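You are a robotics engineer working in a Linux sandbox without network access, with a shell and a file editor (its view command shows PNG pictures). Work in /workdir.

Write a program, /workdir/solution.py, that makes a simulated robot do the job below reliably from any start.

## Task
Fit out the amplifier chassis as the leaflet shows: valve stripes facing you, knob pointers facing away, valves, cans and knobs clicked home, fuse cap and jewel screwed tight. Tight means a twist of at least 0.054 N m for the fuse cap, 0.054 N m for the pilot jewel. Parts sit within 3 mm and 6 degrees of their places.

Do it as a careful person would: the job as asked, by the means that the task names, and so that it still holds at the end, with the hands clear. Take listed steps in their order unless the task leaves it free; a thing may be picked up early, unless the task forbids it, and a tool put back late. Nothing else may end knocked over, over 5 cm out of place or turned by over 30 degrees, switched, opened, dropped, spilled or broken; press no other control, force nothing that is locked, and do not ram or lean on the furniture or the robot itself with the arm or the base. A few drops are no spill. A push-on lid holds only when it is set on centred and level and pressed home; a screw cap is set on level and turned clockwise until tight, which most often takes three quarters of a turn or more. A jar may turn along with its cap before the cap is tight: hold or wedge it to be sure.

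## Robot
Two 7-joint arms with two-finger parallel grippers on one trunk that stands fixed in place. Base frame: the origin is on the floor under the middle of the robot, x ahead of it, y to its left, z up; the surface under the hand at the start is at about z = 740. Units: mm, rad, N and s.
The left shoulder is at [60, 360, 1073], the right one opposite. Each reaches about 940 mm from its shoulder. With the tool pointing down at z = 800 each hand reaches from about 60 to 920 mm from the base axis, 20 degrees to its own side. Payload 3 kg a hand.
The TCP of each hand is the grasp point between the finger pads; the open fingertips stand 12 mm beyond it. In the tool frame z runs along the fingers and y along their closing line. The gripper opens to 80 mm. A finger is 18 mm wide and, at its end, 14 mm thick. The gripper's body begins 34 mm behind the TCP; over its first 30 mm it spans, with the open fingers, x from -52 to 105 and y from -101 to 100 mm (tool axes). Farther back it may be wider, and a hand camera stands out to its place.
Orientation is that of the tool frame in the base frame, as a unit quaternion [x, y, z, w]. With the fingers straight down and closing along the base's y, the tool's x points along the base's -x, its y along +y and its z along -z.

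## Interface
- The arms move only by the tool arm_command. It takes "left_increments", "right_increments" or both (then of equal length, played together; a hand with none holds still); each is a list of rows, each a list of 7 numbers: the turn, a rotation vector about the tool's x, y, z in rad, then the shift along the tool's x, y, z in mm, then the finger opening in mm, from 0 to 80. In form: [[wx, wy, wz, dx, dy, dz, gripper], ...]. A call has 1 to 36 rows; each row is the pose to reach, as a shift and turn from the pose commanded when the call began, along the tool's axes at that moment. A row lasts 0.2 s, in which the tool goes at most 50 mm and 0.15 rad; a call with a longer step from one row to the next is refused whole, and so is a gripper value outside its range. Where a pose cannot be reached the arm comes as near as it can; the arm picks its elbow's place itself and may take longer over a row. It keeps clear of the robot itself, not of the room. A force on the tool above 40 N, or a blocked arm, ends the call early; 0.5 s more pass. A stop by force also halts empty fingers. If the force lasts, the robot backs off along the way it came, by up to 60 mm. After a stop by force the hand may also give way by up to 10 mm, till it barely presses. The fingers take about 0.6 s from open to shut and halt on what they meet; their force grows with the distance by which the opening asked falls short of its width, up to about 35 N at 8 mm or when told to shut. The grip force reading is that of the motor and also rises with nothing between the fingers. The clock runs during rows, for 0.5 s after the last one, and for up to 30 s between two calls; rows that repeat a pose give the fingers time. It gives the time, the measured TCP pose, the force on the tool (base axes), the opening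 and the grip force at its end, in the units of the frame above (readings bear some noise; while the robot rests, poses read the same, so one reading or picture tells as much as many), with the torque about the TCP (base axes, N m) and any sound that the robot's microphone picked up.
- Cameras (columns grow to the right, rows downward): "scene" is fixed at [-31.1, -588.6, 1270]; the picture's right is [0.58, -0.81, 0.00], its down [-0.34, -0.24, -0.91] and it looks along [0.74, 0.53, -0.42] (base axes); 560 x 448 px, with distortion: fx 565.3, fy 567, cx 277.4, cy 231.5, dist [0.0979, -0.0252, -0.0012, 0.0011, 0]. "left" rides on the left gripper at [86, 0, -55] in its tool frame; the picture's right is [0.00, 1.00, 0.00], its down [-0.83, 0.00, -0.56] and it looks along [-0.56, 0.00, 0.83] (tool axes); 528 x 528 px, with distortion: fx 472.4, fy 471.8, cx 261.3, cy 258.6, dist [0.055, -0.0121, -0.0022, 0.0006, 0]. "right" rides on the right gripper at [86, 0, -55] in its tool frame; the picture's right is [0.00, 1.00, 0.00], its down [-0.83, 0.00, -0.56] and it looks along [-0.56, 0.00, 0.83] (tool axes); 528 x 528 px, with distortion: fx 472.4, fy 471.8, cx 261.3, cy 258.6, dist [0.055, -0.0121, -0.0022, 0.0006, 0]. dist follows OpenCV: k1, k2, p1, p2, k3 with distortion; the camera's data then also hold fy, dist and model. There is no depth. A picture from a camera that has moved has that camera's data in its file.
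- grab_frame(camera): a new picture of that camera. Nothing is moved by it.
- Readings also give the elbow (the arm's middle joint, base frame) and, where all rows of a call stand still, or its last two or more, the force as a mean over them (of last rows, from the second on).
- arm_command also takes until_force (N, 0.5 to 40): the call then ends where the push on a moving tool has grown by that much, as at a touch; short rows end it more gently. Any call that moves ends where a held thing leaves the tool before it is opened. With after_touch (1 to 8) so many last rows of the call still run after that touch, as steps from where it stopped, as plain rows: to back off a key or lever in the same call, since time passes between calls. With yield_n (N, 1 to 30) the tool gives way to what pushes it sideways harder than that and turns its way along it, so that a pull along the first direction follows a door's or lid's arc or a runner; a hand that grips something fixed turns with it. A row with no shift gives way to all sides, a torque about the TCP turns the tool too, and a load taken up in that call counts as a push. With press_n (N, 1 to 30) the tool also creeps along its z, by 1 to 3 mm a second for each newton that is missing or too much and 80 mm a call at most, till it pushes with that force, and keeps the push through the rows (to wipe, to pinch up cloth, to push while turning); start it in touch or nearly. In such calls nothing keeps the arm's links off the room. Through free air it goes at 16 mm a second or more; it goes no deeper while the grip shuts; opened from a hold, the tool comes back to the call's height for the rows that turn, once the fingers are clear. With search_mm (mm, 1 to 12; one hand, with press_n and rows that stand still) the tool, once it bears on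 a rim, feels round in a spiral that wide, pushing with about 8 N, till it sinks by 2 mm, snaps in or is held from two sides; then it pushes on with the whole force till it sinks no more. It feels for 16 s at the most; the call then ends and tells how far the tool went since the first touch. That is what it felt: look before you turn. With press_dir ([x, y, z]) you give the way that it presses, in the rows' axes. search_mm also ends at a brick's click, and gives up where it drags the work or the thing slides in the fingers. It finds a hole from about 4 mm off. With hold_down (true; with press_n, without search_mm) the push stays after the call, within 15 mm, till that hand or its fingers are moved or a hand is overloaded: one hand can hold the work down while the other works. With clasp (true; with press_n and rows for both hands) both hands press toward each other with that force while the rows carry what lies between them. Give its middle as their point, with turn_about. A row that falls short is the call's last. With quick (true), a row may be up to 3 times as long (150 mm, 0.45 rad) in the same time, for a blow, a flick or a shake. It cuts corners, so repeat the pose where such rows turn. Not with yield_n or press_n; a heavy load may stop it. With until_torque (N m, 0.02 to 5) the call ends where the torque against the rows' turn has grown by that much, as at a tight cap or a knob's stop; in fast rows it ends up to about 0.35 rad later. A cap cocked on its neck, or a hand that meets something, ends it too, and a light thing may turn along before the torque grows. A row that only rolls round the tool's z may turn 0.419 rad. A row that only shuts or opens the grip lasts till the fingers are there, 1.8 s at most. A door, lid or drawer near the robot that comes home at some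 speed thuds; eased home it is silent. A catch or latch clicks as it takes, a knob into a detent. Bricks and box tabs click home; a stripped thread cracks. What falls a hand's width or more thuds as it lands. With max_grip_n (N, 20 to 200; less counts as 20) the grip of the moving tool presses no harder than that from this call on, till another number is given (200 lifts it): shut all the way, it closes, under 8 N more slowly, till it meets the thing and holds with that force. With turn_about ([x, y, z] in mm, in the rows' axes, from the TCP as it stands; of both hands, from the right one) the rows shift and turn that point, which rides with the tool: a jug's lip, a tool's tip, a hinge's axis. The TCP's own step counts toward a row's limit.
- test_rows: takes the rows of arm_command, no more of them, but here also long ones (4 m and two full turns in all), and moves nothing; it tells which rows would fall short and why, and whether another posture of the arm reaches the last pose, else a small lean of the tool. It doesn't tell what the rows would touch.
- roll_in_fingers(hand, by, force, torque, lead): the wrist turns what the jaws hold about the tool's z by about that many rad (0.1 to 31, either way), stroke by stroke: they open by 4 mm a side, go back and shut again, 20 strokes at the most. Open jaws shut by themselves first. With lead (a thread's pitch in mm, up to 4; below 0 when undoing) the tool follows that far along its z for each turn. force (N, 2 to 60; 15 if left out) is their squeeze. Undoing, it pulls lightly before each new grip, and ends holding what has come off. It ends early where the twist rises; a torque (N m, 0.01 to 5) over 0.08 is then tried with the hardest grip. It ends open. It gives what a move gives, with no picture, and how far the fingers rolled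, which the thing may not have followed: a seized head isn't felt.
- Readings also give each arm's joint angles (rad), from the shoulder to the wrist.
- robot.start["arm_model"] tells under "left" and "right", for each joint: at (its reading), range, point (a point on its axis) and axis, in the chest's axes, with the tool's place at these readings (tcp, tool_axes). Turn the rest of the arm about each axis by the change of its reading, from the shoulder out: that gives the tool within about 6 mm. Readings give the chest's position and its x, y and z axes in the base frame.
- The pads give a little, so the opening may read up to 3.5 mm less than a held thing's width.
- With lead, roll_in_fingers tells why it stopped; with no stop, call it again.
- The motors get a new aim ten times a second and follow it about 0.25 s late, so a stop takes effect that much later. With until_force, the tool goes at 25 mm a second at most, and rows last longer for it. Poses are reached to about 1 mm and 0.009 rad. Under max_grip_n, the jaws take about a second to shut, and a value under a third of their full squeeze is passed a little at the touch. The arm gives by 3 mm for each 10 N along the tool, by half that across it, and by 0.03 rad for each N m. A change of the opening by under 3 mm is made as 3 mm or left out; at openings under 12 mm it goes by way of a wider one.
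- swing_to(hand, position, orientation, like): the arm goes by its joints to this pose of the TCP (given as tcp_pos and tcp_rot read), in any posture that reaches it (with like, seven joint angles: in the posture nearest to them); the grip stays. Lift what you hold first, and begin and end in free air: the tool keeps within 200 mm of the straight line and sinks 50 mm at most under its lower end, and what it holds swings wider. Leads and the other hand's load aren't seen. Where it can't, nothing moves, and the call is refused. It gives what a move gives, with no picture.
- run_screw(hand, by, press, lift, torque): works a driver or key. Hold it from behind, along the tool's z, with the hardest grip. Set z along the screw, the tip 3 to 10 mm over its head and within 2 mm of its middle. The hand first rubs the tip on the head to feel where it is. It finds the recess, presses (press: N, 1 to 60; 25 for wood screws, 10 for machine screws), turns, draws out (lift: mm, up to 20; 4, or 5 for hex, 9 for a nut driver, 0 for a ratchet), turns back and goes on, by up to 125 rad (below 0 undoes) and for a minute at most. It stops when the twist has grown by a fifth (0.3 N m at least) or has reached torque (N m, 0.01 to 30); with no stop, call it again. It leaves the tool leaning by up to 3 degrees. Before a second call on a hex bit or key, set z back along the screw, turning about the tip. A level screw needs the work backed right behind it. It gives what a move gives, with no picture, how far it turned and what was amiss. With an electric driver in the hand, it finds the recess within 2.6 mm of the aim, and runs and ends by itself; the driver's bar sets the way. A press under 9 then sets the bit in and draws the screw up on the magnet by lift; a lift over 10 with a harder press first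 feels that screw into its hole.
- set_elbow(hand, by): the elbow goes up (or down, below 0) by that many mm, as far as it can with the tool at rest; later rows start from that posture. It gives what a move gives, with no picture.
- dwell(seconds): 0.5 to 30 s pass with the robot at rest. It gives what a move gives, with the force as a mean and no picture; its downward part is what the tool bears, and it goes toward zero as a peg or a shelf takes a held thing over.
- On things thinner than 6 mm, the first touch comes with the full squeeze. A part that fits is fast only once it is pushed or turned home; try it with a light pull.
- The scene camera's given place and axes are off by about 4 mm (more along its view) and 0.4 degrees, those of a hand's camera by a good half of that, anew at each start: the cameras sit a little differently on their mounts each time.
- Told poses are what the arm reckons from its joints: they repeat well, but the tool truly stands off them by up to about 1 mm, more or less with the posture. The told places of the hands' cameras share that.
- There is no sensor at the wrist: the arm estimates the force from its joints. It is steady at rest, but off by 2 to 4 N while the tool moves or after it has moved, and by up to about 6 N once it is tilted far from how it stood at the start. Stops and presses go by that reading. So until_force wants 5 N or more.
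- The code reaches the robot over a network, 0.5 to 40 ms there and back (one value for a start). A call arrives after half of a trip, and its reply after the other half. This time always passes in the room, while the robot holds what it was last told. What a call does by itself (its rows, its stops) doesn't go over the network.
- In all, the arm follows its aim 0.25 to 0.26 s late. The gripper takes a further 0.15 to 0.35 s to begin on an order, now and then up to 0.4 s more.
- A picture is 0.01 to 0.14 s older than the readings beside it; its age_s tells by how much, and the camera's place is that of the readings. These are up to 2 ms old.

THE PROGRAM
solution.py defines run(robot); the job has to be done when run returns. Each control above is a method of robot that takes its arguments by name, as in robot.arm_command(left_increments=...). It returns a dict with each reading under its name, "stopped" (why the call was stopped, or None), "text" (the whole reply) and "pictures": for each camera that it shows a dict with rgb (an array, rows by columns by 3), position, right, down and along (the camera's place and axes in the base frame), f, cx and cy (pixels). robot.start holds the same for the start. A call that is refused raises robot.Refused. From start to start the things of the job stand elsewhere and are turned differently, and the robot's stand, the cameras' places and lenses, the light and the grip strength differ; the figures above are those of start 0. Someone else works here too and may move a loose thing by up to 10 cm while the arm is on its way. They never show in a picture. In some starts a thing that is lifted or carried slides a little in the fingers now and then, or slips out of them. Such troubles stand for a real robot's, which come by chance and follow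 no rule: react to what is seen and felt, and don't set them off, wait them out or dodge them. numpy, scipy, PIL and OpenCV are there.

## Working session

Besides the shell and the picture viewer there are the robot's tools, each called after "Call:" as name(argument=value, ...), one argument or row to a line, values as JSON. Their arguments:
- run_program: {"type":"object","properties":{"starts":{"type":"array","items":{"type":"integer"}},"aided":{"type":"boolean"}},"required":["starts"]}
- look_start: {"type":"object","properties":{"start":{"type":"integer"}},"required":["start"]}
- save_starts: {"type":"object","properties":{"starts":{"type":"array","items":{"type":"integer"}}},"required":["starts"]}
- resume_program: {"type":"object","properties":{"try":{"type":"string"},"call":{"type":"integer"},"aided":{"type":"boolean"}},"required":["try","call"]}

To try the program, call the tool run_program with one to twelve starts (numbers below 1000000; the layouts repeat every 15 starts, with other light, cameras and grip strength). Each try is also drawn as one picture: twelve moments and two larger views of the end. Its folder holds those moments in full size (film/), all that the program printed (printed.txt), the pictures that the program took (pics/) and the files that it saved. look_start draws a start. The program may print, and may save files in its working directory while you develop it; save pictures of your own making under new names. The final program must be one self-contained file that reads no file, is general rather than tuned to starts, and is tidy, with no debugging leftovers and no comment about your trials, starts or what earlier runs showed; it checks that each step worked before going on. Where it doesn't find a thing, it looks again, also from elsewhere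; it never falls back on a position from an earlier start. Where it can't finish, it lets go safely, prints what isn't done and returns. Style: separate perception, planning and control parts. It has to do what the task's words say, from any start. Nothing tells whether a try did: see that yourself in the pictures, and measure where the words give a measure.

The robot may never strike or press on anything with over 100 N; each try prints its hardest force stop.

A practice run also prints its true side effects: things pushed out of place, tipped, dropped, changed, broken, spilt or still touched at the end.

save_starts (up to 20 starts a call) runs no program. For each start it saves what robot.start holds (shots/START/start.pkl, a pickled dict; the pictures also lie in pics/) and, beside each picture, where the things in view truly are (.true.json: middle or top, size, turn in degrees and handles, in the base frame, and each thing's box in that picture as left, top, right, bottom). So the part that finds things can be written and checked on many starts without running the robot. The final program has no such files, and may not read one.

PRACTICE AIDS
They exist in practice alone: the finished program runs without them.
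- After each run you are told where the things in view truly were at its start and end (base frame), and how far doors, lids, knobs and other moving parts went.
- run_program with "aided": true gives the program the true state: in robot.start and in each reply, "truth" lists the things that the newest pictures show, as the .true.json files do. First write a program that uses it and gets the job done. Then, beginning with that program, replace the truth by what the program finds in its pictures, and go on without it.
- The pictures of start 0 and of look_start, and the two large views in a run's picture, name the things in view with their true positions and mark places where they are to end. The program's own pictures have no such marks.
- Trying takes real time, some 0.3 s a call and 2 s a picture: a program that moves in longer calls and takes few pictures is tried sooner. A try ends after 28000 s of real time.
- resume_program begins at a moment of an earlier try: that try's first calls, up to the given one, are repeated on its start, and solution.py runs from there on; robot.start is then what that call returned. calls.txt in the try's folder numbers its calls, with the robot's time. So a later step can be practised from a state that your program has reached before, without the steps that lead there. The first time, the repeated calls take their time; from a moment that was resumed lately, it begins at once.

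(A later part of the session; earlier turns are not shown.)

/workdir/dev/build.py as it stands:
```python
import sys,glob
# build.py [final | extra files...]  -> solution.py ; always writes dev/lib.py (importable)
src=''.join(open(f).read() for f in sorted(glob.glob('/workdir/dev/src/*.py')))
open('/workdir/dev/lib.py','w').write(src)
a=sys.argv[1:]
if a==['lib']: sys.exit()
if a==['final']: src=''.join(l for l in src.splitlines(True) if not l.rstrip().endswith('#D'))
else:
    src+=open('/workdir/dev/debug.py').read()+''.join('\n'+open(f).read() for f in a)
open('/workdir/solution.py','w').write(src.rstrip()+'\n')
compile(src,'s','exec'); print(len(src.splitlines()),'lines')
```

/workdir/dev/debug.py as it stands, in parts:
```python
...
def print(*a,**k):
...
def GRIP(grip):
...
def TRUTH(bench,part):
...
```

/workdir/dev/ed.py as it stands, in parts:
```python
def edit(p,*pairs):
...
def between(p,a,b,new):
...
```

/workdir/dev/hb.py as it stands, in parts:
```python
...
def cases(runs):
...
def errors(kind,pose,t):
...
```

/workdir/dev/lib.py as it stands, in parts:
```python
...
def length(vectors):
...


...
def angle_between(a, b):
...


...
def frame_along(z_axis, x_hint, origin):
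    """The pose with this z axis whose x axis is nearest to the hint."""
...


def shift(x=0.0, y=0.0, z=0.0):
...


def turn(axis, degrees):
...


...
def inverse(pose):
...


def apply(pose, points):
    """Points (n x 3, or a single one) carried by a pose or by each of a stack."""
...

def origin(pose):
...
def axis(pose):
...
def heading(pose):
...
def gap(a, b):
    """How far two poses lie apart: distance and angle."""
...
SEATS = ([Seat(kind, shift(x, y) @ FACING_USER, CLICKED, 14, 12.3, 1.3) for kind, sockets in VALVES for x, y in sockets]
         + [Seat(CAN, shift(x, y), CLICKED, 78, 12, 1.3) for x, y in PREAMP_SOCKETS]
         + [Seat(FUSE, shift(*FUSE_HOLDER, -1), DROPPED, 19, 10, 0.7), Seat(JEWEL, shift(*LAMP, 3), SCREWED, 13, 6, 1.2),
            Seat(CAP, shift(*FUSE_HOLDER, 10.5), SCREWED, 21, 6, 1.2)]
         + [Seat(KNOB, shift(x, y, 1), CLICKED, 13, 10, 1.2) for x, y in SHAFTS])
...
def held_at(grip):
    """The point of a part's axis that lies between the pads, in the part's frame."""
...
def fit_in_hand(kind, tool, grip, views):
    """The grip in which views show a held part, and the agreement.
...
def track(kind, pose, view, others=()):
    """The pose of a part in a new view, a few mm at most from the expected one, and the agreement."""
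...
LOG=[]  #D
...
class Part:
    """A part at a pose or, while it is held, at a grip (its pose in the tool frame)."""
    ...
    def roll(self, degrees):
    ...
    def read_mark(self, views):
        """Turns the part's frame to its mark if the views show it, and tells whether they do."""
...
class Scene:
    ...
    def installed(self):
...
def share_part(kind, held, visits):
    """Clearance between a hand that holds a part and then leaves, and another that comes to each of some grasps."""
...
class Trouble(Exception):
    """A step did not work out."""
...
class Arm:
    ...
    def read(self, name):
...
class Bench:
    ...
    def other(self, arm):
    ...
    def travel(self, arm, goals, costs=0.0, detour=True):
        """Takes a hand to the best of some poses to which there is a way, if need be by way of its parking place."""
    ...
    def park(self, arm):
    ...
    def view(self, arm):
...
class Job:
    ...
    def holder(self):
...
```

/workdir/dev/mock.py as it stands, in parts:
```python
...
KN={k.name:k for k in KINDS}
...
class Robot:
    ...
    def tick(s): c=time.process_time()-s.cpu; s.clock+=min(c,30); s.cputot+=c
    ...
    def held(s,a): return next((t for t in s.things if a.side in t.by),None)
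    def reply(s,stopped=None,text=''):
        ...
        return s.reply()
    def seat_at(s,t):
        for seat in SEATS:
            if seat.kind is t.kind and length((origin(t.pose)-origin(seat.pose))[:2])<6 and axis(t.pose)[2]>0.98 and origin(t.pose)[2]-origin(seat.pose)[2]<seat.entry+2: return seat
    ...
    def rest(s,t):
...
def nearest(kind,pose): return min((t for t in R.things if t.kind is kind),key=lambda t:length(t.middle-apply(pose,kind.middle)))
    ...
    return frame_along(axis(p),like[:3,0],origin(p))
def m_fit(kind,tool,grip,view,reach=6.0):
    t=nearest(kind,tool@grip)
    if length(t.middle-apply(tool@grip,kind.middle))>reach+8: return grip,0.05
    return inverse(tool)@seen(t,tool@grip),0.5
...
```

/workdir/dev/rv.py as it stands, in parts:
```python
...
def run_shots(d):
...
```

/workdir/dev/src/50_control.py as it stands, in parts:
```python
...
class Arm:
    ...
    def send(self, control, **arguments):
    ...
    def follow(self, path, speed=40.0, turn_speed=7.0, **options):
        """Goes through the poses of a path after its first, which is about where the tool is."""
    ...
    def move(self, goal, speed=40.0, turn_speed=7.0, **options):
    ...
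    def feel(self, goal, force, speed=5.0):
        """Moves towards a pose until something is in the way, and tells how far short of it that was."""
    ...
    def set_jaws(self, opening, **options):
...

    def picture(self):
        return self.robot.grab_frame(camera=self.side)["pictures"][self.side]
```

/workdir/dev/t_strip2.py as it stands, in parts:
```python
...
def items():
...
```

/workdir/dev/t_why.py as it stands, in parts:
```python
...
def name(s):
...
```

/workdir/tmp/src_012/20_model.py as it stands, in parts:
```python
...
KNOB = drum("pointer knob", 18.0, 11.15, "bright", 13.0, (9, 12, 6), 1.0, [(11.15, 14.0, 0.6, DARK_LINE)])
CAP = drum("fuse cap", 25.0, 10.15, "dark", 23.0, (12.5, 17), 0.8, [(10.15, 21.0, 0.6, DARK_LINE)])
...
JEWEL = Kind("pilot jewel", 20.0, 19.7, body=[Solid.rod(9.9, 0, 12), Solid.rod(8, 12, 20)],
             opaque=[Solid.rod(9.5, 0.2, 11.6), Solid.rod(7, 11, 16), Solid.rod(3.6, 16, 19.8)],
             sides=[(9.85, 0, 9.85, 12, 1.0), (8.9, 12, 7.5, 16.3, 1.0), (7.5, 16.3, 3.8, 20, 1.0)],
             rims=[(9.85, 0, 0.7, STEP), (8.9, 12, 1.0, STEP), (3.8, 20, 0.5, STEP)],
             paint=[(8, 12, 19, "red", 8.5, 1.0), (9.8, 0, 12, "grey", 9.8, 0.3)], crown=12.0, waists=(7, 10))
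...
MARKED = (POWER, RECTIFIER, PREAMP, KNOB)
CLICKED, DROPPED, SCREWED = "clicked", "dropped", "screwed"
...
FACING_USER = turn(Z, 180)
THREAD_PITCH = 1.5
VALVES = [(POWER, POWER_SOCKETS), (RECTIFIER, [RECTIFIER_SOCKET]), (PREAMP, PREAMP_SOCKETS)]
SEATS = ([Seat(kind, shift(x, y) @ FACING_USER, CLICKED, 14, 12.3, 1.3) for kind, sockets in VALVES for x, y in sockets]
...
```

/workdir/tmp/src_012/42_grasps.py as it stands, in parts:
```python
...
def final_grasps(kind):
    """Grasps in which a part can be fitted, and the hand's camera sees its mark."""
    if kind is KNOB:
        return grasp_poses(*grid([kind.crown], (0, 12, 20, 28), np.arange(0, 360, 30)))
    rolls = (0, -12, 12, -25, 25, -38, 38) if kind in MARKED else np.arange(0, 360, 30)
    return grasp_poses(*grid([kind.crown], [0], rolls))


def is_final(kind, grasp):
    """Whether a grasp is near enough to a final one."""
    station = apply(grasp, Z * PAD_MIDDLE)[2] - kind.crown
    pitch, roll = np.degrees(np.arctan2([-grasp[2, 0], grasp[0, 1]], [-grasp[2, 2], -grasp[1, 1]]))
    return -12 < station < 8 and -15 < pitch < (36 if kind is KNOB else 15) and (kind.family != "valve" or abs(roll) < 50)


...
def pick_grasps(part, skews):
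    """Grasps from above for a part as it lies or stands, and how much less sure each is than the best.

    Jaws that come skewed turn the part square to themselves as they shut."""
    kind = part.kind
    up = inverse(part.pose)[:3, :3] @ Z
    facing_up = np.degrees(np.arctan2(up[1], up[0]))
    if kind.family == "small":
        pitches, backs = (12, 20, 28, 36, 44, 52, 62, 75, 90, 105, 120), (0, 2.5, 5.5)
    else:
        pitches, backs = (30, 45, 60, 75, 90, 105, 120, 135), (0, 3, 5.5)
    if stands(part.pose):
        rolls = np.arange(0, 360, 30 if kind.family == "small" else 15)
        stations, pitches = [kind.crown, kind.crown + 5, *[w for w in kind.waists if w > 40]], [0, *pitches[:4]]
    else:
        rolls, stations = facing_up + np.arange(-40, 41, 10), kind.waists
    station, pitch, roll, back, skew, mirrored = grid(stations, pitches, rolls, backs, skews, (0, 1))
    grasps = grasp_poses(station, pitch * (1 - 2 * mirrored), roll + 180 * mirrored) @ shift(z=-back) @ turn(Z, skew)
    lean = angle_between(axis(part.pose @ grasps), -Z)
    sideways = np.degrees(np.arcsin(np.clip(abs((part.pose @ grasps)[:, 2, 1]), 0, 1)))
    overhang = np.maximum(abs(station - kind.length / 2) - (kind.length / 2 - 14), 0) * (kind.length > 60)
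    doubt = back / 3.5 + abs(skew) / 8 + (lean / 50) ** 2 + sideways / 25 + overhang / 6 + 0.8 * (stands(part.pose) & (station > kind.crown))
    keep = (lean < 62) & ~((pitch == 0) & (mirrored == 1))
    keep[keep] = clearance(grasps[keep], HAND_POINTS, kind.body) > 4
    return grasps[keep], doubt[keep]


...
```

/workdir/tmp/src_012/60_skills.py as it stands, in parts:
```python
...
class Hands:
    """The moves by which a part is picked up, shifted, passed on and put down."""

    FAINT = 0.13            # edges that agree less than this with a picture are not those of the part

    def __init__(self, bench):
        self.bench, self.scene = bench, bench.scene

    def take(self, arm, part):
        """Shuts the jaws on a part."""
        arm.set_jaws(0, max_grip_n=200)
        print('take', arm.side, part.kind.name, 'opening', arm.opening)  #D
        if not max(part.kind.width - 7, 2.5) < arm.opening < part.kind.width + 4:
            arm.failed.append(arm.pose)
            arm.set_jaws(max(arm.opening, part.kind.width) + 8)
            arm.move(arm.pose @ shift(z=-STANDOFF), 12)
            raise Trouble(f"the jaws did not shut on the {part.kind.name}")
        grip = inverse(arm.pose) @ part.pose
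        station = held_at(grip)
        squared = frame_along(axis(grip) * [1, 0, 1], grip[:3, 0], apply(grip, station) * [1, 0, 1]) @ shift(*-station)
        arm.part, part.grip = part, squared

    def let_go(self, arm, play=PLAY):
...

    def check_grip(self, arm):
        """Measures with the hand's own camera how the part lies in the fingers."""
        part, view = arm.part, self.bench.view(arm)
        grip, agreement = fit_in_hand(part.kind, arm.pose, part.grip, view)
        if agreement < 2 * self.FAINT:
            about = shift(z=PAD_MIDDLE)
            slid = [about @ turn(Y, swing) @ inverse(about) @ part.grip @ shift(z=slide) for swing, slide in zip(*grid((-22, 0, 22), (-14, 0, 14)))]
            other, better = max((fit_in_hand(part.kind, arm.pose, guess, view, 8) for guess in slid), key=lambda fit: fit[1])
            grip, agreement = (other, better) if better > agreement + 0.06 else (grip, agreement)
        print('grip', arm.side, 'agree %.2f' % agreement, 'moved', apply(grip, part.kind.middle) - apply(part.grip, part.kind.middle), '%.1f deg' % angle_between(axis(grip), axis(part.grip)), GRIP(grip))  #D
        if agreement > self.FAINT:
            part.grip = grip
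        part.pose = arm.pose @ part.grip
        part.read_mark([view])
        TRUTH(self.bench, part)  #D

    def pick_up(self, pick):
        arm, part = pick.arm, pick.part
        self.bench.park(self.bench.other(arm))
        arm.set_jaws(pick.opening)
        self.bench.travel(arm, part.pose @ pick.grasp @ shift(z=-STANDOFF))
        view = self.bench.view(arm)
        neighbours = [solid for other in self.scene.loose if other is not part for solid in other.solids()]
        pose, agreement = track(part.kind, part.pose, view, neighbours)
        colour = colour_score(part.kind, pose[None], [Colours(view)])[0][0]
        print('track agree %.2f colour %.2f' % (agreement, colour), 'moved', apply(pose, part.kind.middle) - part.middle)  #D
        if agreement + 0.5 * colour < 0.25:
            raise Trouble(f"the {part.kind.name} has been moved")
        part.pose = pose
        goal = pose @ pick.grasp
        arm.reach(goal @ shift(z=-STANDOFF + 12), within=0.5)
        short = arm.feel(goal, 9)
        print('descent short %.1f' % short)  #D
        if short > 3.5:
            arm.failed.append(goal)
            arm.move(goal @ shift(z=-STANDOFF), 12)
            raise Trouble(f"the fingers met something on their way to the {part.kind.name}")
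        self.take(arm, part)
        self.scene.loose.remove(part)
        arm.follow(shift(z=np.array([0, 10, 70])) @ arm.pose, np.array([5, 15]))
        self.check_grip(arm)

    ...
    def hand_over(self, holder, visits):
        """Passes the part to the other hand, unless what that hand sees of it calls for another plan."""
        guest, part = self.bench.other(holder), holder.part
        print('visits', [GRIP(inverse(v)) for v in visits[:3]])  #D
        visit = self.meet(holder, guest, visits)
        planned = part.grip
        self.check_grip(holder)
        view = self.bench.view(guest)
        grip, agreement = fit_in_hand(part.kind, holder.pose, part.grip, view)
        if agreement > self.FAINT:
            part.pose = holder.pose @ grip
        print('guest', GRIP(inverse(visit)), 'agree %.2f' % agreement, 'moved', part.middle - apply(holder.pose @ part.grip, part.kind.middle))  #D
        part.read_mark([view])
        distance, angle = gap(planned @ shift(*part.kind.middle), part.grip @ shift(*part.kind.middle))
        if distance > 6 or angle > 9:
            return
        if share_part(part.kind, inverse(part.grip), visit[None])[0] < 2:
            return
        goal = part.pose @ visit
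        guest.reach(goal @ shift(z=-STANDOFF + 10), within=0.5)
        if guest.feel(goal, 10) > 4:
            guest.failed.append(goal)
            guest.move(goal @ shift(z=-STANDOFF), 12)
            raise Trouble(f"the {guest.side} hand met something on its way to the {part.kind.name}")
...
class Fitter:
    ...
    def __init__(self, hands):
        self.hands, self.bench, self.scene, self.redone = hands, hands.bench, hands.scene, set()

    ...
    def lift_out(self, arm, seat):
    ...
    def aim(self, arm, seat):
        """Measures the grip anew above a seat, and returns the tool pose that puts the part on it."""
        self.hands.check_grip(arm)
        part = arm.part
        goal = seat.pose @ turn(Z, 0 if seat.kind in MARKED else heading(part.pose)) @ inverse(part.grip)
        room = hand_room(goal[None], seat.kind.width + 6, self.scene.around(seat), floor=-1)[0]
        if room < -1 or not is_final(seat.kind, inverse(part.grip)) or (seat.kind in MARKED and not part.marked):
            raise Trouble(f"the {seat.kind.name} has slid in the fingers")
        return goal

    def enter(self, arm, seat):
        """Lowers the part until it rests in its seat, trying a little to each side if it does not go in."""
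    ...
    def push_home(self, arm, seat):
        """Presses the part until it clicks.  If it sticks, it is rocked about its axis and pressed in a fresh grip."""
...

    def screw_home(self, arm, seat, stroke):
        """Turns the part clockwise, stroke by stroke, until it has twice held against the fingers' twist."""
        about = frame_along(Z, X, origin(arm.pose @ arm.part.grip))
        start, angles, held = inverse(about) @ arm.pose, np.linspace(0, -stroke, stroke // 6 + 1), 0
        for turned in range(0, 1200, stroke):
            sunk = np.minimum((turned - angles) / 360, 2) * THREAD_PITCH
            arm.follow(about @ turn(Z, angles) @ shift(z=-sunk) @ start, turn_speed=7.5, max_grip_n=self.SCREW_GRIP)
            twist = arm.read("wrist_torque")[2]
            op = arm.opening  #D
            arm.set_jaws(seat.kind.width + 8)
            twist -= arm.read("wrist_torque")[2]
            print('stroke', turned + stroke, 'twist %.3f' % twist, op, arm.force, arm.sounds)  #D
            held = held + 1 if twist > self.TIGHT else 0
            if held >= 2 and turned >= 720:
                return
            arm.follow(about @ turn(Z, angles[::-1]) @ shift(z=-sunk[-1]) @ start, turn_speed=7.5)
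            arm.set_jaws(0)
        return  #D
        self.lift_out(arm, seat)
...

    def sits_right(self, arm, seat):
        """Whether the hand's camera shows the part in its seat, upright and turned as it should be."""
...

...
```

```bash
cd /workdir/dev && cat src/40_planning.py
```

```text
# =============================================================================
# Planning: the arms
# =============================================================================

class Chain:
    """Kinematics of one arm.  Poses are planned for the posture in which the elbow is highest."""

    MARGIN = np.array([0.15, 0.10, 0.15, 0.05, 0.15, 0.15, 0.10])
    STRAIGHT_ELBOW = 0.7
    SWIVEL = 2          # the joint that is at zero when the elbow is highest

    def __init__(self, model, chest):
        self.home, self.range = np.array(model["at"], float), np.array(model["range"], float).T
        self.low, self.high = self.range + [self.MARGIN, -self.MARGIN]
        self.low[3] = self.STRAIGHT_ELBOW
        self.points = apply(chest, np.array(model["point"], float))
        self.axes = unit(np.array(model["axis"], float) @ chest[:3, :3].T)
        self.twists = np.zeros((7, 4, 4))
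        self.twists[:, :3, :3], self.twists[:, :3, 3] = np.cross(np.eye(3), self.axes[:, None]), np.cross(self.points, self.axes)
        self.tool = chest @ frame(rotation(rotation_vector(np.array(model["tool_axes"], float).T)), model["tcp"])

    def forward(self, joints):
        """Tool poses, and a point on and the direction of each joint axis, for rows of joint angles."""
        angles = (joints - self.home)[..., None, None]
        carried = np.eye(4) + np.sin(angles) * self.twists + (1 - np.cos(angles)) * (self.twists @ self.twists)
        for i in range(1, 7):
            carried[:, i] = carried[:, i - 1] @ carried[:, i]
        points, axes = (np.einsum("njik,jk->nji", carried[..., :3, :3], vectors) for vectors in (self.points, self.axes))
        return carried[:, 6] @ self.tool, points + origin(carried), axes

    def step(self, joints, goals, free):
        """The least move of the free joints towards tool poses, and how far off those are (rad, or 300 mm)."""
        tools, points, axes = self.forward(joints)
        error = np.c_[(origin(goals) - origin(tools)) / 300, rotation_vector(goals @ inverse(tools))]
        jacobian = np.concatenate([np.cross(axes, origin(tools)[:, None] - points) / 300, axes], 2) * free[..., None]
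        normal = np.einsum("nji,njk->nik", jacobian, jacobian) + 1e-3 * np.eye(6)
        move = (jacobian @ np.linalg.solve(normal, error[..., None]))[..., 0]
        return move / np.maximum(abs(move).max(1, keepdims=True) / 0.5, 1), length(error)

    def solve(self, goals, seed, steps=18, rewind=True):
        """Joint angles for tool poses, and which of them are in reach.

        With rewind the wrist may be unwound by a whole turn to stay in its range."""
        free = np.arange(7) != self.SWIVEL
        joints = np.broadcast_to(seed * free, (len(goals), 7)).copy()
        for _ in range(steps):
            move, error = self.step(joints, goals, free)
            joints += move
            joints[:, :6] = np.clip(joints[:, :6], self.low[:6], self.high[:6])
        if rewind:
            middle = (self.low[6] + self.high[6]) / 2
            joints[:, 6] = middle + np.radians(wrap(np.degrees(joints[:, 6] - middle)))
        return joints, (error < 0.003) & (joints[:, 6] > self.low[6]) & (joints[:, 6] < self.high[6])

    def follow(self, path, joints):
        """The joint angles along a path as the arm takes them, moving no more than it must; None if it cannot."""
        along, free = [joints[None]], np.ones((1, 7), bool)
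        for pose in path[1:, None]:
            joints = along[-1]
            for _ in range(3):
                move, error = self.step(joints, pose, free)
                joints = np.clip(joints + move, *self.range + [[0.03], [-0.03]])
                free = np.all(abs(joints - self.range) > 0.035, 0, keepdims=True) | (move * (joints - self.range.mean(0)) < 0)
            if error > 0.03:
                return None
            along.append(joints)
        return np.concatenate(along)

    def strain(self, joints):
        """A cost that grows as joints come near their limits."""
        return np.sum(((2 * joints - self.low - self.high) / (self.high - self.low)) ** 8, -1)

    def links(self, joints):
        """Centres of spheres of LINK_RADIUS that cover the arm from the wrist to the elbow."""
        points = self.forward(joints)[1]
        fractions = np.linspace(0, 1, 6)[:, None]
        return points[:, None, 5] + fractions * (points[:, None, 3] - points[:, None, 5])


LINK_RADIUS, UPPER_ARM_RADIUS = 68.0, 105.0


@cache
def finger_points(opening):
    return bunched(np.concatenate([solid.surface(5 if solid.half[0] < 9.5 else 9) for solid in fingers(opening)]))


def hand_points(opening):
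    return np.r_[HAND_POINTS, finger_points(round(opening))]


def travel_paths(chain, start, joints, goal, goal_joints):
    """Ways from start to goal, the shortest first, each as closely spaced poses."""
    direct = max(abs(goal_joints - joints).max() / 0.08, gap(start, goal)[0] / 15, 1)
    fractions = np.linspace(0, 1, int(np.ceil(direct)) + 1)
    swung = chain.forward(joints + fractions[:, None] * (goal_joints - joints))[0]
    swung = swung @ blend(inverse(swung[0]) @ start, inverse(swung[-1]) @ goal, fractions)
    straight = frame(swung[:, :3, :3], origin(blend(start, goal, fractions)))
    yield from (straight, swung)
    top = max(origin(start)[2], origin(goal)[2])
    for rise, back in ((0, 0), (40, 0), (90, 0), (40, 70), (150, 0), (100, 120), (220, 60)):
        for middle in (straight, swung):
            raised = shift(-back, 0, np.maximum(top + rise - origin(middle)[:, 2], 0)) @ middle
            up = blend(start, raised[0], np.linspace(0, 1, int(gap(start, raised[0])[0] / 15) + 2)[:-1])
            down = blend(raised[-1], goal, np.linspace(0, 1, int(gap(goal, raised[-1])[0] / 15) + 2)[1:])
            yield np.r_[up, raised, down]


def paced(path, speed, turn_speed):
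    """The poses of a path after its first, respaced to one for each row of a command (speeds are per row)."""
    distances, angles = gap(path[:-1], path[1:])
    clock = np.r_[0, np.cumsum(np.maximum(np.maximum(distances / speed, angles / turn_speed), 1e-6))]
    ticks = np.linspace(0, clock[-1], int(np.ceil(clock[-1])) + 1)[1:]
    index = np.clip(np.searchsorted(clock, ticks) - 1, 0, len(path) - 2)
    return blend(path[index], path[index + 1], (ticks - clock[index]) / np.diff(clock)[index])


def plan_looks(arm, target, distance, tilt, azimuth, roll, obstacles):
    """Tool poses whose camera looks at a target, about as wished, and what each falls short of the wish.

    The camera leans from the vertical towards the azimuth; its roll is free if None."""
    farther, steeper, aside, rolled = grid((1, 1.25, 1.6), (0, -12, -25, 10), (0, -25, 25, -55, 55), np.arange(-180, 180, 45))
    lean = turn(Z, azimuth + aside) @ turn(Y, tilt + steeper) @ turn(Z, (roll or 0) + rolled - azimuth - aside)
    cameras = shift(*target) @ lean @ shift(z=distance * farther) @ frame_along(-Z, Y, np.zeros(3))
    cost = 4 * (farther - 1) + abs(steeper) / 12 + abs(aside) / 25 + (roll is not None) * abs(rolled) / 30
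    screens = [solid for solid in obstacles if isinstance(solid, Solid) and solid.distance(np.array([target]))[0] > 0]
    for point in target + circle(10, np.array([0, 120, 240])):
        cost += 2 * np.any([solid.blocks(point, origin(cameras)) for solid in screens], 0)
    tools = cameras @ inverse(arm.mount)
    clear = clearance(tools, moving_points(arm), obstacles, 25) > 20
    return tools[clear], cost[clear]


def grasp_poses(stations, pitches, rolls):
    """Tool poses in a part's frame, the pads closing across its axis at the given heights.

    At pitch 0 the fingers come from the top, at 90 from the side with the camera towards the
    bottom.  At roll 0 the camera (or the whole hand, when pitched) is on the side of the mark."""
    return shift(z=stations) @ turn(Z, rolls) @ turn(Y, pitches) @ FLIP @ shift(z=-PAD_MIDDLE)


def hand_solids(tool, opening):
    return [solid.at(tool) for solid in HAND_BODY + fingers(opening)]


def link_solids(chain, joints):
    """The forearm and the upper arm."""
    shoulder, elbow, wrist = chain.forward(joints[None])[1][0, [1, 3, 5]]
    return [Solid(frame_along(elbow - end, X, (end + elbow) / 2), (radius, radius, length(elbow - end) / 2 + 55), True)
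            for end, radius in ((wrist, LINK_RADIUS), (shoulder, UPPER_ARM_RADIUS))]


def arm_solids(arm):
    """What an arm takes up as it stands, with the part that it holds."""
    load = arm.part.solids(arm.pose @ arm.part.grip) if arm.part else []
    return hand_solids(arm.pose, arm.opening) + link_solids(arm.chain, arm.joints) + load


def moving_points(arm):
    """Points of a hand and of the part that it holds, in the tool frame."""
    if arm.part is None:
        return hand_points(arm.jaws)
    return np.r_[hand_points(arm.part.kind.width), apply(arm.part.grip, arm.part.kind.points)]


def postures(arm, goals, obstacles, *onward):
    """Joint angles for tool poses, and their cost, which is higher near poses that have failed before.

    It is infinite if a link would touch, or if the goal or the onward poses that go with it are out of reach."""
    joints, reached = arm.chain.solve(goals, arm.joints)
    if not reached.all():
        second, found = arm.chain.solve(goals[~reached], arm.chain.home)
        joints[~reached], reached[~reached] = second, found
    for poses in onward:
        reached &= arm.chain.solve(poses, joints, 6, rewind=False)[1]
    reached &= cloud_clearance(arm.chain.links(joints), obstacles, LINK_RADIUS + 20) > LINK_RADIUS + 5
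    cost = arm.chain.strain(joints) + 0.25 * abs(joints - arm.joints).max(1)
    for failed in arm.failed:
        distances, angles = gap(failed, goals)
        cost += 4 * np.exp(-(distances / 70) ** 2 - (angles / 20) ** 2)
    return joints, np.where(reached, cost, np.inf)


def plan_travel(arm, goal, goal_joints, obstacles):
    """A path to the goal that keeps clear of the obstacles, if possible well clear, and the room along it; or None."""
    points, narrow = moving_points(arm), None
    ends = clearance(np.array([arm.pose, goal]), points, obstacles)[:, None] - 1.5
    for path in travel_paths(arm.chain, arm.pose, arm.joints, goal, goal_joints) if ends[1] > -2.5 else ():
        room, from_ends = clearance(path, points, obstacles), np.array([gap(end, path)[0] for end in (arm.pose, goal)])
        wide, passable = (np.all(room > np.minimum(most, (ends + slope * from_ends).min(0))) for most, slope in ((12, 0.15), (5, 0.02)))
        if not (wide or passable and not narrow):
            continue
        joints = arm.chain.follow(path, arm.joints)
        if joints is None or abs(joints[-1] - goal_joints)[4:].max() > 1.7:
            continue
        links = cloud_clearance(arm.chain.links(joints), obstacles, LINK_RADIUS + 1)
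        if links.min() > min(LINK_RADIUS - 5, links[0] - 3):
            if wide:
                return path, room
            narrow = path, room
    return narrow


def meeting_poses(holder, guest, visit):
    """Poses for a part at which its holder and the visiting hand both point inwards and down."""
    ways = {holder.side: axis(inverse(holder.part.grip)), guest.side: axis(visit)}
    across = unit(ways["right"] - ways["left"])
    opposed = angle_between(ways["right"], ways["left"]) > 150
    upright = frame_along(across, X if opposed else ways["right"] + ways["left"], np.zeros(3))
    level = frame_along(Y, -Z, np.zeros(3)) @ inverse(upright)
    pitches = np.arange(0, 360, 60) if opposed else (0, 30, 60)
    x, y, z, yaw, lean, pitch = grid([-110], [-40], (110, 160, 230), (-25, 0, 25), (-25, 0, 25), pitches)
    y = y + 0.5 * origin(holder.base)[1] + 40
    middle = (origin(visit) * Z + origin(inverse(holder.part.grip)) * Z) / 2
    poses = shift(x, y, z) @ turn(Z, yaw) @ turn(X, lean) @ turn(Y, -pitch) @ level @ shift(*-middle)
    return poses, z / 100 + (abs(yaw) + abs(lean)) / 100


def plan_meetings(holder, guest, visit, standoff, opening, obstacles):
    """Tool poses for both hands, the best pair first, from which the guest can visit the held part."""
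    poses, cost = meeting_poses(holder, guest, visit)
    poses = np.r_[poses, [holder.pose @ holder.part.grip]]
    cost = np.r_[cost, origin(poses[-1])[2] / 100 - 1.5]
    holds, visits = poses @ inverse(holder.part.grip), poses @ visit
    hold_joints, hold_cost = postures(holder, holds, obstacles, holds @ shift(z=-standoff))
    visit_joints, visit_cost = postures(guest, visits, obstacles, visits @ shift(z=-standoff))
    cost = cost + hold_cost + 1.2 * visit_cost
    for i in np.argsort(cost)[:np.isfinite(cost).sum()]:
        links = guest.chain.links(visit_joints[i:i + 1])
        if (clearance(holds[i] @ shift(z=[0, -standoff]), moving_points(holder), obstacles).min() > 15
                and clearance(visits[i] @ shift(z=[0, -standoff]), hand_points(opening), obstacles).min() > 15
                and cloud_clearance(links, link_solids(holder.chain, hold_joints[i]), 200)[0] > LINK_RADIUS + 15):
            yield holds[i], visits[i] @ shift(z=-standoff)
```

```bash
cd /workdir && grep -h "ROLL" runs/013_start10[34]/log.txt | cut -c1-220; grep -h -A3 "ROLL tight" runs/013_start103/log.txt | cut -c1-250 | head -20; ls runs/013_start103
```

```text
[110 203] ROLL free {'by': 0.35, 'lead': 1.5, 'torque': 0.08, 'force': 20} dyaw -20.3 dpos [-0.3  0.3  0.5] J7 -1.07->-1.34 op 31.7 t 5.2 stopped None ['stopped', 'text', 'clock', 'chest position', 'chest axes', 'fingers
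[188 326] ROLL tight {'by': 0.35, 'lead': 1.5, 'torque': 0.08, 'force': 20} dyaw -1.4 dpos [0.1 0.2 0.1] J7 -0.96->-0.98 op 32.3 t 11.1 stopped the twist at the wrist rose to the torque asked for ['stopped', 'text', 'clo
[191 341] ROLL tight {'by': 0.35, 'lead': 1.5, 'torque': 0.1, 'force': 20} dyaw -21.7 dpos [0.4 0.2 0.1] J7 -0.96->-1.28 op 32.1 t 12.4 stopped None ['stopped', 'text', 'clock', 'chest position', 'chest axes', 'fingers r
[248 432] ROLL free {'by': 0.35, 'lead': 1.5, 'torque': 0.08, 'force': 20} dyaw -20.4 dpos [ 0.2 -0.3 -0.1] J7 -2.98->-2.69 op 32.1 t 5.2 stopped None ['stopped', 'text', 'clock', 'chest position', 'chest axes', 'fingers
[347 566] ROLL tight {'by': 0.35, 'lead': 1.5, 'torque': 0.08, 'force': 20} dyaw -3.7 dpos [0.4 0.3 0. ] J7 -2.97->-2.91 op 31.9 t 11.2 stopped the twist at the wrist rose to the torque asked for ['stopped', 'text', 'clo
[350 580] ROLL tight {'by': 0.35, 'lead': 1.5, 'torque': 0.1, 'force': 20} dyaw -3.1 dpos [0.2 0.  0.1] J7 -2.97->-2.92 op 31.9 t 10.9 stopped the twist at the wrist rose to the torque asked for ['stopped', 'text', 'cloc
[103 188] ROLL free {'by': 0.35, 'lead': 1.5, 'torque': 0.08, 'force': 20} dyaw -20.2 dpos [ 0.2 -0.3  0.1] J7 -0.55->-0.22 op 32.2 t 5.1 stopped None ['stopped', 'text', 'clock', 'chest position', 'chest axes', 'fingers
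[175 297] ROLL tight {'by': 0.35, 'lead': 1.5, 'torque': 0.08, 'force': 20} dyaw -10.6 dpos [ 0.  -0.1  0. ] J7 -0.51->-0.33 op 31.9 t 11.9 stopped the twist at the wrist rose to the torque asked for ['stopped', 'text', 
[178 312] ROLL tight {'by': 0.35, 'lead': 1.5, 'torque': 0.1, 'force': 20} dyaw -14.8 dpos [ 0.  -0.3 -0.1] J7 -0.51->-0.26 op 32.2 t 12.7 stopped the twist at the wrist rose to the torque asked for ['stopped', 'text', '
[219 392] ROLL free {'by': 0.35, 'lead': 1.5, 'torque': 0.08, 'force': 20} dyaw -20.3 dpos [ 0.  -0.1  0.1] J7 -1.23->-1.49 op 31.9 t 5.1 stopped None ['stopped', 'text', 'clock', 'chest position', 'chest axes', 'fingers
[304 507] ROLL tight {'by': 0.35, 'lead': 1.5, 'torque': 0.08, 'force': 20} dyaw -0.5 dpos [-0.4 -0.6  0.7] J7 -1.11->-1.11 op 31.6 t 11.9 stopped the twist at the wrist rose to the torque asked for ['stopped', 'text', '
[307 521] ROLL tight {'by': 0.35, 'lead': 1.5, 'torque': 0.1, 'force': 20} dyaw -6.1 dpos [0.2 0.3 0.5] J7 -1.10->-1.20 op 30.7 t 11.9 stopped the twist at the wrist rose to the torque asked for ['stopped', 'text', 'cloc
[188 326] ROLL tight {'by': 0.35, 'lead': 1.5, 'torque': 0.08, 'force': 20} dyaw -1.4 dpos [0.1 0.2 0.1] J7 -0.96->-0.98 op 32.3 t 11.1 stopped the twist at the wrist rose to the torque asked for ['stopped', 'text', 'clock', 'chest position', 'chest 
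[191 341]    >> roll_in_fingers ['fingers rolled: 0.349', 'strokes: 2']
[191 341] ROLL tight {'by': 0.35, 'lead': 1.5, 'torque': 0.1, 'force': 20} dyaw -21.7 dpos [0.4 0.2 0.1] J7 -0.96->-1.28 op 32.1 t 12.4 stopped None ['stopped', 'text', 'clock', 'chest position', 'chest axes', 'fingers rolled', 'strokes', 'truth', 'p
[195 344] SEATED pilot jewel at (-72, -150) agree 0.38 off [ 1.7 -1.1  0.1] tilt 0.1 yaw 0.0
[195 344]    mine pilot [ -70.3 -151.1   13.1] ax [0.0, -0.0, 1.0] mk ?0
[195 344] ===== fuse cap at (-10, -150)
--
[347 566] ROLL tight {'by': 0.35, 'lead': 1.5, 'torque': 0.08, 'force': 20} dyaw -3.7 dpos [0.4 0.3 0. ] J7 -2.97->-2.91 op 31.9 t 11.2 stopped the twist at the wrist rose to the torque asked for ['stopped', 'text', 'clock', 'chest position', 'chest 
[350 580]    >> roll_in_fingers ['fingers rolled: 0.017', 'strokes: 2', 'stopped: the twist at the wrist rose to the torque asked for']
[350 580] ROLL tight {'by': 0.35, 'lead': 1.5, 'torque': 0.1, 'force': 20} dyaw -3.1 dpos [0.2 0.  0.1] J7 -2.97->-2.92 op 31.9 t 10.9 stopped the twist at the wrist rose to the torque asked for ['stopped', 'text', 'clock', 'chest position', 'chest a
[354 584] SEATED fuse cap at (-10, -150) agree 0.37 off [ 1.4 -0.2 -0.5] tilt 0.5 yaw -0.0
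[354 584]    mine fuse [  -8.6 -150.1   22.5] ax [0.0, 0.01, 1.0] mk ?-0 | err [0.9 0.1 0.2] true yaw 84.0 tilt 0 my tilt 0
[356 592] elbow right rise 60 off [-0.22, -0.01, 0.22, -0.0, 0.15, 0.01, -0.12] moved [0.33, 0.28]
calls.txt
film
film.png
log.txt
pics
printed.txt
rec.pkl
solution.py
```

```bash
cd /workdir/dev && cat ed.py && cat > /tmp/e1.py <<'EOF'
from ed import *
edit('60_skills.py',
('''        grip = inverse(arm.pose) @ part.pose
        station = held_at(grip)
        squared = frame_along(axis(grip) * [1, 0, 1], grip[:3, 0], apply(grip, station) * [1, 0, 1]) @ shift(*-station)
        arm.part, part.grip = part, squared
''','''        arm.part, part.grip = part, squared(inverse(arm.pose) @ part.pose)
'''),
('''    FAINT = 0.13            # edges that agree less than this with a picture are not those of the part
''','''    FAINT = 0.13            # edges that agree less than this with a picture are not those of the part
    SURE = 0.31             # how well they have to agree with two pictures before a second hand takes hold
'''))
between('60_skills.py','    def check_grip(self, arm):','    def pick_up(self, pick):','''    def check_grip(self, arm, *onlookers):
        """Measures how the part lies in the fingers, with the hand's own camera and those of other hands.

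        Tells how well that agrees with the pictures, and whether they show the part's mark."""
        part, views = arm.part, [self.bench.view(each) for each in (arm, *onlookers)]
        grip, agreement = fit_in_hand(part.kind, arm.pose, part.grip, views)
        print('grip', arm.side, len(views), 'agree %.2f' % agreement, 'moved', apply(grip, part.kind.middle) - apply(part.grip, part.kind.middle), '%.1f deg' % angle_between(axis(grip), axis(part.grip)), GRIP(grip))  #D
        if agreement > self.FAINT:
            part.grip = grip
        part.pose = arm.pose @ part.grip
        mark_shown = part.read_mark(views)
        TRUTH(self.bench, part)  #D
        return agreement, mark_shown

''')
between('60_skills.py','        planned = part.grip\n','        goal = part.pose @ visit','''        planned = part.grip
        if self.check_grip(holder, guest)[0] < self.SURE:
            holder.failed.append(holder.pose)
            raise Trouble(f"the {part.kind.name} cannot be made out in the {holder.side} hand")
        distance, angle = gap(planned @ shift(*part.kind.middle), part.grip @ shift(*part.kind.middle))
        if distance > 6 or angle > 9 or share_part(part.kind, inverse(part.grip), visit[None])[0] < 2:
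            return
''')
EOF
sed -n 1,20p ed.py >/dev/null; PYTHONPATH=. python3 /tmp/e1.py; sed -n '/def check_grip/,/def pick_up/p;/def hand_over/,/^class Fitter/p' src/60_skills.py
```

```text
def edit(p,*pairs):
    s=open('/workdir/dev/src/'+p).read()
    for a,b in pairs:
        assert s.count(a)==1,(p,a,s.count(a)); s=s.replace(a,b)
    open('/workdir/dev/src/'+p,'w').write(s)
def between(p,a,b,new):
    s=open('/workdir/dev/src/'+p).read(); i=s.index(a); j=s.index(b,i) if b else len(s); open('/workdir/dev/src/'+p,'w').write(s[:i]+new+s[j:])
    def check_grip(self, arm, *onlookers):
        """Measures how the part lies in the fingers, with the hand's own camera and those of other hands.

        Tells how well that agrees with the pictures, and whether they show the part's mark."""
        part, views = arm.part, [self.bench.view(each) for each in (arm, *onlookers)]
        grip, agreement = fit_in_hand(part.kind, arm.pose, part.grip, views)
        print('grip', arm.side, len(views), 'agree %.2f' % agreement, 'moved', apply(grip, part.kind.middle) - apply(part.grip, part.kind.middle), '%.1f deg' % angle_between(axis(grip), axis(part.grip)), GRIP(grip))  #D
        if agreement > self.FAINT:
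            part.grip = grip
        part.pose = arm.pose @ part.grip
        mark_shown = part.read_mark(views)
        TRUTH(self.bench, part)  #D
        return agreement, mark_shown

    def pick_up(self, pick):
    def hand_over(self, holder, visits):
        """Passes the part to the other hand, unless what that hand sees of it calls for another plan."""
        guest, part = self.bench.other(holder), holder.part
        print('visits', [GRIP(inverse(v)) for v in visits[:3]])  #D
        visit = self.meet(holder, guest, visits)
        planned = part.grip
        if self.check_grip(holder, guest)[0] < self.SURE:
            holder.failed.append(holder.pose)
            raise Trouble(f"the {part.kind.name} cannot be made out in the {holder.side} hand")
        distance, angle = gap(planned @ shift(*part.kind.middle), part.grip @ shift(*part.kind.middle))
        if distance > 6 or angle > 9 or share_part(part.kind, inverse(part.grip), visit[None])[0] < 2:
            return
        goal = part.pose @ visit
        guest.reach(goal @ shift(z=-STANDOFF + 10), within=0.5)
        if guest.feel(goal, 10) > 4:
            guest.failed.append(goal)
            guest.move(goal @ shift(z=-STANDOFF), 12)
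            raise Trouble(f"the {guest.side} hand met something on its way to the {part.kind.name}")
        self.take(guest, part)
        holder.part = None
        holder.set_jaws(part.kind.width + PLAY)
        holder.move(holder.pose @ shift(z=-STANDOFF), 12)
        guest.stay()
        self.bench.park(holder)
        self.check_grip(guest)


class Fitter:
```

```bash
cd /workdir/dev && cat > /tmp/e2.py <<'EOF'
from ed import *
between('60_skills.py','    def screw_home(self, arm, seat, stroke):','    def sits_right(','''    def screw_home(self, arm, seat, stroke):
        """Turns the part clockwise, stroke by stroke, and tells whether it came to hold against the twist asked for."""
        about = frame_along(Z, X, origin(arm.pose @ arm.part.grip))
        start, angles = inverse(about) @ arm.pose, np.linspace(0, -stroke, stroke // 6 + 1)
        for turned in range(0, 2 * THREAD_TURN, stroke):
            path = about @ turn(Z, angles) @ shift(z=-np.minimum(turned - angles, THREAD_TURN) / 360 * THREAD_PITCH) @ start
            tight = turned >= THREAD_TURN and arm.resists_twist(self.TIGHT)
            if turned:
                arm.move(path[0], turn_speed=7.5)
                arm.set_jaws(0)
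            arm.follow(path[:3] if tight else path, turn_speed=7.5, max_grip_n=self.SCREW_GRIP)
            arm.set_jaws(seat.kind.width + 8)
            print('stroke from', turned, 'tight', tight, arm.force, arm.sounds)  #D
            if tight:
                return True
        return False

''')
between('60_skills.py','    def sits_right(',None,'''    def look_at_seat(self, arm, seat):
        """The part as the hand's camera shows it in its seat, and whether it is home and turned as it should be."""
        view = self.bench.view(arm)
        pose, agreement = track(seat.kind, seat.pose, view, self.scene.installed())
        part = Part(seat.kind, pose)
        part.read_mark([view])
        off = inverse(seat.pose) @ part.pose
        print('SEATED', seat, 'agree %.2f' % agreement, 'off', origin(off), 'tilt %.1f yaw %.1f' % (angle_between(axis(off), Z), heading(off)))  #D
        TRUTH(self.bench, part)  #D
        return part, agreement > 0.2 and origin(off)[2] < 2.2 and (not part.marked or abs(heading(off)) < 4.5)

    def install(self, arm, seat, tool, stroke):
        """Puts the held part on its seat, makes it fast, and checks it; one that sits badly is taken off again."""
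        self.bench.park(self.bench.other(arm))
        self.bench.travel(arm, shift(z=seat.entry + 12) @ tool)
        self.enter(arm, seat)
        if seat.fastening == CLICKED:
            self.push_home(arm, seat)
        tight = seat.fastening == SCREWED and self.screw_home(arm, seat, stroke)
        part, seated = self.hands.let_go(arm, 8), arm.pose
        arm.follow(shift(z=np.array([0, 20, 50])) @ seated, np.array([6, 15]))
        seen, right = self.look_at_seat(arm, seat)
        if not (right or tight) and self.redone.count(seat) < 2:
            self.redone.append(seat)
            if seen.marked:
                part.roll(heading(inverse(part.pose) @ seen.pose))
            arm.feel(seated, 9)
            self.hands.take(arm, part)
            self.lift_out(arm, seat)
            raise Trouble(f"the {seat} did not sit right")
        if not right:
            print(f"The {seat} could not be seen to sit right.")
        if seat.fastening == SCREWED and not tight:
            print(f"The {seat} could not be felt to be tight.")
        self.scene.fitted[seat] = Part(seat.kind, seat.pose)
''')
edit('60_skills.py',
('hands.scene, set()','hands.scene, []'),
('''        self.hands.check_grip(arm)
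        part = arm.part
        goal = seat.pose''','''        part, mark_shown = arm.part, self.hands.check_grip(arm)[1]
        goal = seat.pose'''),
('(seat.kind in MARKED and not part.marked):\n            raise Trouble(f"the {seat.kind.name} has slid','(seat.kind in MARKED and not mark_shown):\n            raise Trouble(f"the {seat.kind.name} has slid'))
edit('20_model.py',('THREAD_PITCH = 1.5\n','THREAD_PITCH, THREAD_TURN = 1.5, 720\n'))
edit('50_control.py',('''    def picture(self):''','''    def resists_twist(self, torque):
        """Whether what is between the fingers holds against this clockwise twist; the jaws end open."""
        self.send(self.robot.roll_in_fingers, hand=self.side, by=0.35, force=20, torque=torque, lead=THREAD_PITCH)
        return "twist" in (self.reading["stopped"] or "")

    def picture(self):'''))
edit('42_grasps.py',
('(0, 12, 20, 28), np.arange(0, 360, 30)))','(0, -12, 12, -20), np.arange(0, 360, 15)))'),
('-15 < pitch < (36 if kind is KNOB else 15)','(-26 if kind is KNOB else -15) < pitch < 16'),
('np.arange(0, 360, 30 if kind.family == "small" else 15)','np.arange(0, 360, 30 if kind in (CAP, JEWEL) else 15)'))
EOF
PYTHONPATH=. python3 /tmp/e2.py
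cat > t_two.py <<'EOF'
from hb import *
from collections import defaultdict
A=defaultdict(list)
for run,n,s,g,kind,tool,grip,t in cases([sys.argv[1]]):
    if g is None: continue
    gr,ag=fit_in_hand(kind,tool,grip,[s.view,g.view])
    e=errors(kind,tool@gr,t)
    print(run[-3:],n,kind.name.split()[0],'%.2f'%ag,'err %.1f %.1f'%e,flush=True)
EOF
python3 build.py lib; sed -n 1,40p rv.py
```

```text
from ds import *
import json,functools
class Shot:
    def __init__(s,d,meta,pic,truth): s.__dict__.update(meta); s.dir=d; s.pic=pic; s.truth=truth or []
    def view(s):
        p=dict(s.pic); p['rgb']=cv2.imread(s.file)[:,:,::-1].copy()
        hands=[f.at(s.tool) for f in fingers(s.opening)]+hand_solids(*s.other)
        return View(p,s.tool,s.mount,hands,CHASSIS,s.mat_tone)
    def true(s,name,near):
        T=[t for t in s.truth if t['name']==name]
        if not T: return None
        t=dict(min(T,key=lambda t:length(apply(s.base,np.array(t['centre'],float))-near))); t['c']=apply(s.base,np.array(t['centre'],float))
        C=[c for c in s.truth if c['name']=='amplifier chassis']
        if C: t['cc']=apply(turn(Z,heading(s.base)),np.array(t['centre'])-C[0]['centre'])+[-2,0,6]
        return t
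@functools.cache
def run_shots(d):
    d=d if d.startswith('/') else '/workdir/runs/'+d; out={}; last=None
    files=[f for f in sorted(glob.glob(d+'/pics/*.png'),key=lambda f:int(os.path.basename(f).split('_')[0])) if not os.path.basename(f).startswith('000_')]
    for name,kw,r in records(d):
        if name=='grab_frame': last=r
        if name=='view': out[r['n']]=Shot(d,r,last['pictures'][r['side']],last.get('truth')); out[r['n']].file=files[len(out)-1]; assert r['side'] in out[r['n']].file
    return out
def draw(v,kind,pose,size=528,col=(0,255,0),mark=True):
    im=(255*(np.clip(v.rgb,0,255)/255)**0.75).astype(np.uint8).copy()
    if pose is not None:
        P=apply(pose,contour(kind,apply(inverse(pose),v.eye))[0])
        for u in v.project(P)[v.shows(P)]: cv2.circle(im,(int(u[0]+.5),int(u[1]+.5)),1,col,-1)
        if mark:
            u=v.project(apply(pose,np.array([17,0,12.]) if kind.family=='valve' else np.array([13,0,18.]))); cv2.circle(im,(int(u[0]),int(u[1])),4,(255,0,255),1)
    return cv2.resize(im,(size,size),interpolation=cv2.INTER_AREA)
def label(im,t): cv2.putText(im,str(t),(4,14),0,0.45,(255,255,0),1); return im
if __name__=='__main__':
    import sys
    size=int(sys.argv[1]); cols=int(sys.argv[2]); ims=[]
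    for a in sys.argv[3:]:
        if 'start' in a: S=run_shots(a); continue
        s=S[int(a)]; v=s.view(); k=p=None
        if s.held: k=KN[s.held[0][1]]; p=s.held[0][3]@s.held[0][2]
        ims.append(label(draw(v,k,p,size),f'{a} {s.side}'))
```

```bash
cd /workdir/dev && sed -i 's/\[s.view,g.view\]/[s.view(),g.view()]/' t_two.py && nproc && export OMP_NUM_THREADS=1 && for r in 101 102 105 111; do python3 t_two.py 012_start$r > ../tmp/two_$r.txt 2>&1 & done; wait; cat ../tmp/two_*.txt | awk '{k[$3]=k[$3]" "$4"("$6")"} END{for(i in k) print i,k[i]}'
```

```text
2
preamp  0.52(1.1) 0.53(1.8) 0.53(1.4) 0.48(2.3) 0.58(1.8) 0.64(1.3) 0.64(0.6) 0.61(2.4) 0.66(0.7) 0.59(1.2) 0.46(1.9) 0.44(1.9) 0.64(2.5) 0.65(0.5) 0.59(1.6) 0.55(1.0) 0.56(0.6) 0.62(0.7) 0.57(0.7) 0.47(1.4) 0.58(3.6)
rectifier  0.40(1.2) 0.37(15.1) 0.36(20.4) 0.39(35.9) 0.37(2.3) 0.36(36.2) 0.62(1.1) 0.45(2.4) 0.47(4.0) 0.41(5.7) 0.46(4.2) 0.57(0.8) 0.45(0.7) 0.47(0.6) 0.57(0.5) 0.52(0.6) 0.57(0.1)
power  0.56(1.0) 0.54(1.0) 0.48(1.1) 0.46(1.0) 0.54(0.7) 0.47(1.9) 0.50(0.9) 0.44(1.7) 0.43(1.7) 0.45(1.6) 0.48(0.8) 0.50(1.5) 0.46(2.6) 0.50(2.2) 0.52(1.8) 0.50(2.0) 0.47(2.0) 0.56(1.8) 0.41(1.7) 0.48(2.0) 0.56(2.4) 0.54(2.3) 0.58(2.1) 0.57(1.3) 0.54(0.6) 0.55(0.3) 0.53(0.5) 0.49(2.0) 0.47(0.9) 0.50(1.1) 0.49(1.8) 0.44(1.6) 0.41(2.5) 0.57(1.2) 0.52(1.3) 0.49(1.3) 0.50(1.3) 0.40(1.9) 0.33(62.1) 0.28(16.0) 0.36(1.8) 0.34(3.9) 0.36(3.4) 0.33(22.4) 0.30(8.1) 0.30(1.3) 0.35(1.4) 0.51(2.8) 0.50(0.7) 0.54(0.2)
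screening  0.53(0.7) 0.37(1.2) 0.59(1.6) 0.56(0.8) 0.53(1.1) 0.63(0.7) 0.57(1.2) 0.58(1.2) 0.50(0.6) 0.59(0.6)
```

```bash
cd /workdir/dev && cat > /tmp/e3.py <<'EOF'
from ed import *
edit('60_skills.py',
('SURE = 0.31             # how well they have to agree with two pictures before a second hand takes hold','SURE = 0.40             # how well they should agree with two pictures before a second hand takes hold'),
('< self.SURE:','< self.SURE - 0.03 * len(holder.failed):'))
s=open('mock.py').read()
s=s.replace('''def m_fit(kind,tool,grip,view,reach=6.0):
    t=nearest(kind,tool@grip)
    if length(t.middle-apply(tool@grip,kind.middle))>reach+8:''','''def m_fit(kind,tool,grip,views):
    t=nearest(kind,tool@grip)
    if length(t.middle-apply(tool@grip,kind.middle))>30:''')
s=s.replace('''    def seat_at(s,t):''','''    def roll_in_fingers(s,hand,by,force,torque,lead):
        s.tick(); a=s.arm[hand]; t=min(s.things,key=lambda u:length(u.middle-origin(a.pose))); s.clock+=8
        if t.turned>=720: return s.reply('the twist at the wrist rose')
        t.turned+=20; s.rest(t); return s.reply()
    def seat_at(s,t):''')
open('mock.py','w').write(s)
EOF
PYTHONPATH=. python3 /tmp/e3.py && python3 build.py lib && cat runmock.sh && (bash runmock.sh 3 0.05 0 1 2 3 4 5 6 7 8 9 10 11 > ../tmp/m.txt 2>&1 &) ; cat > t_mk.py <<'EOF'
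# is the mark seen at aim time?
from rv import *
from collections import Counter
c=Counter()
for run in ['012_start%d'%i for i in (100,101,102,103,104,105,106,107,108,109,110,111)]:
    try: S=run_shots(run)
    except Exception as e: print(run,e); continue
    for n,s in S.items():
        if not s.held: continue
        side,name,grip,tool=s.held[0]; kind=KN[name]
        if side!=s.side or kind not in MARKED: continue
        p=tool@grip
        if not any(q.kind is kind and length((origin(p)-origin(q.pose))[:2])<4 and origin(p)[2]<45 for q in SEATS): continue
        v=s.view(); g,ag=fit_in_hand(kind,tool,grip,[v]); part=Part(kind,tool@g); ok=part.read_mark([v]); c[name,ok]+=1
        if not ok: print(run,n,name,'%.2f'%ag,LOG[-1])
print(c)
EOF
OMP_NUM_THREADS=1 python3 t_mk.py
```

```text
# runmock.sh SEED SLIP layouts...
export OMP_NUM_THREADS=1; s=$1; p=$2; shift; shift; echo "$@" | tr ' ' '\n' | xargs -P2 -I{} python3 mock.py {} $s $p 2>&1
012_start101 333 rectifier valve 0.39 (np.float64(0.2220942046907213), 22, np.float64(0.9232788787977243))
012_start105 839 pointer knob 0.54 (np.float64(1.2250516414642334), np.int64(0), np.float64(0.5211393955903386))
012_start111 908 pointer knob 0.58 (np.float64(1.0176203780704074), 1, np.float64(0.7001817904049658))
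Counter({('power valve', True): 32, ('preamp valve', True): 13, ('pointer knob', True): 10, ('rectifier valve', True): 7, ('pointer knob', False): 2, ('rectifier valve', False): 1})
```

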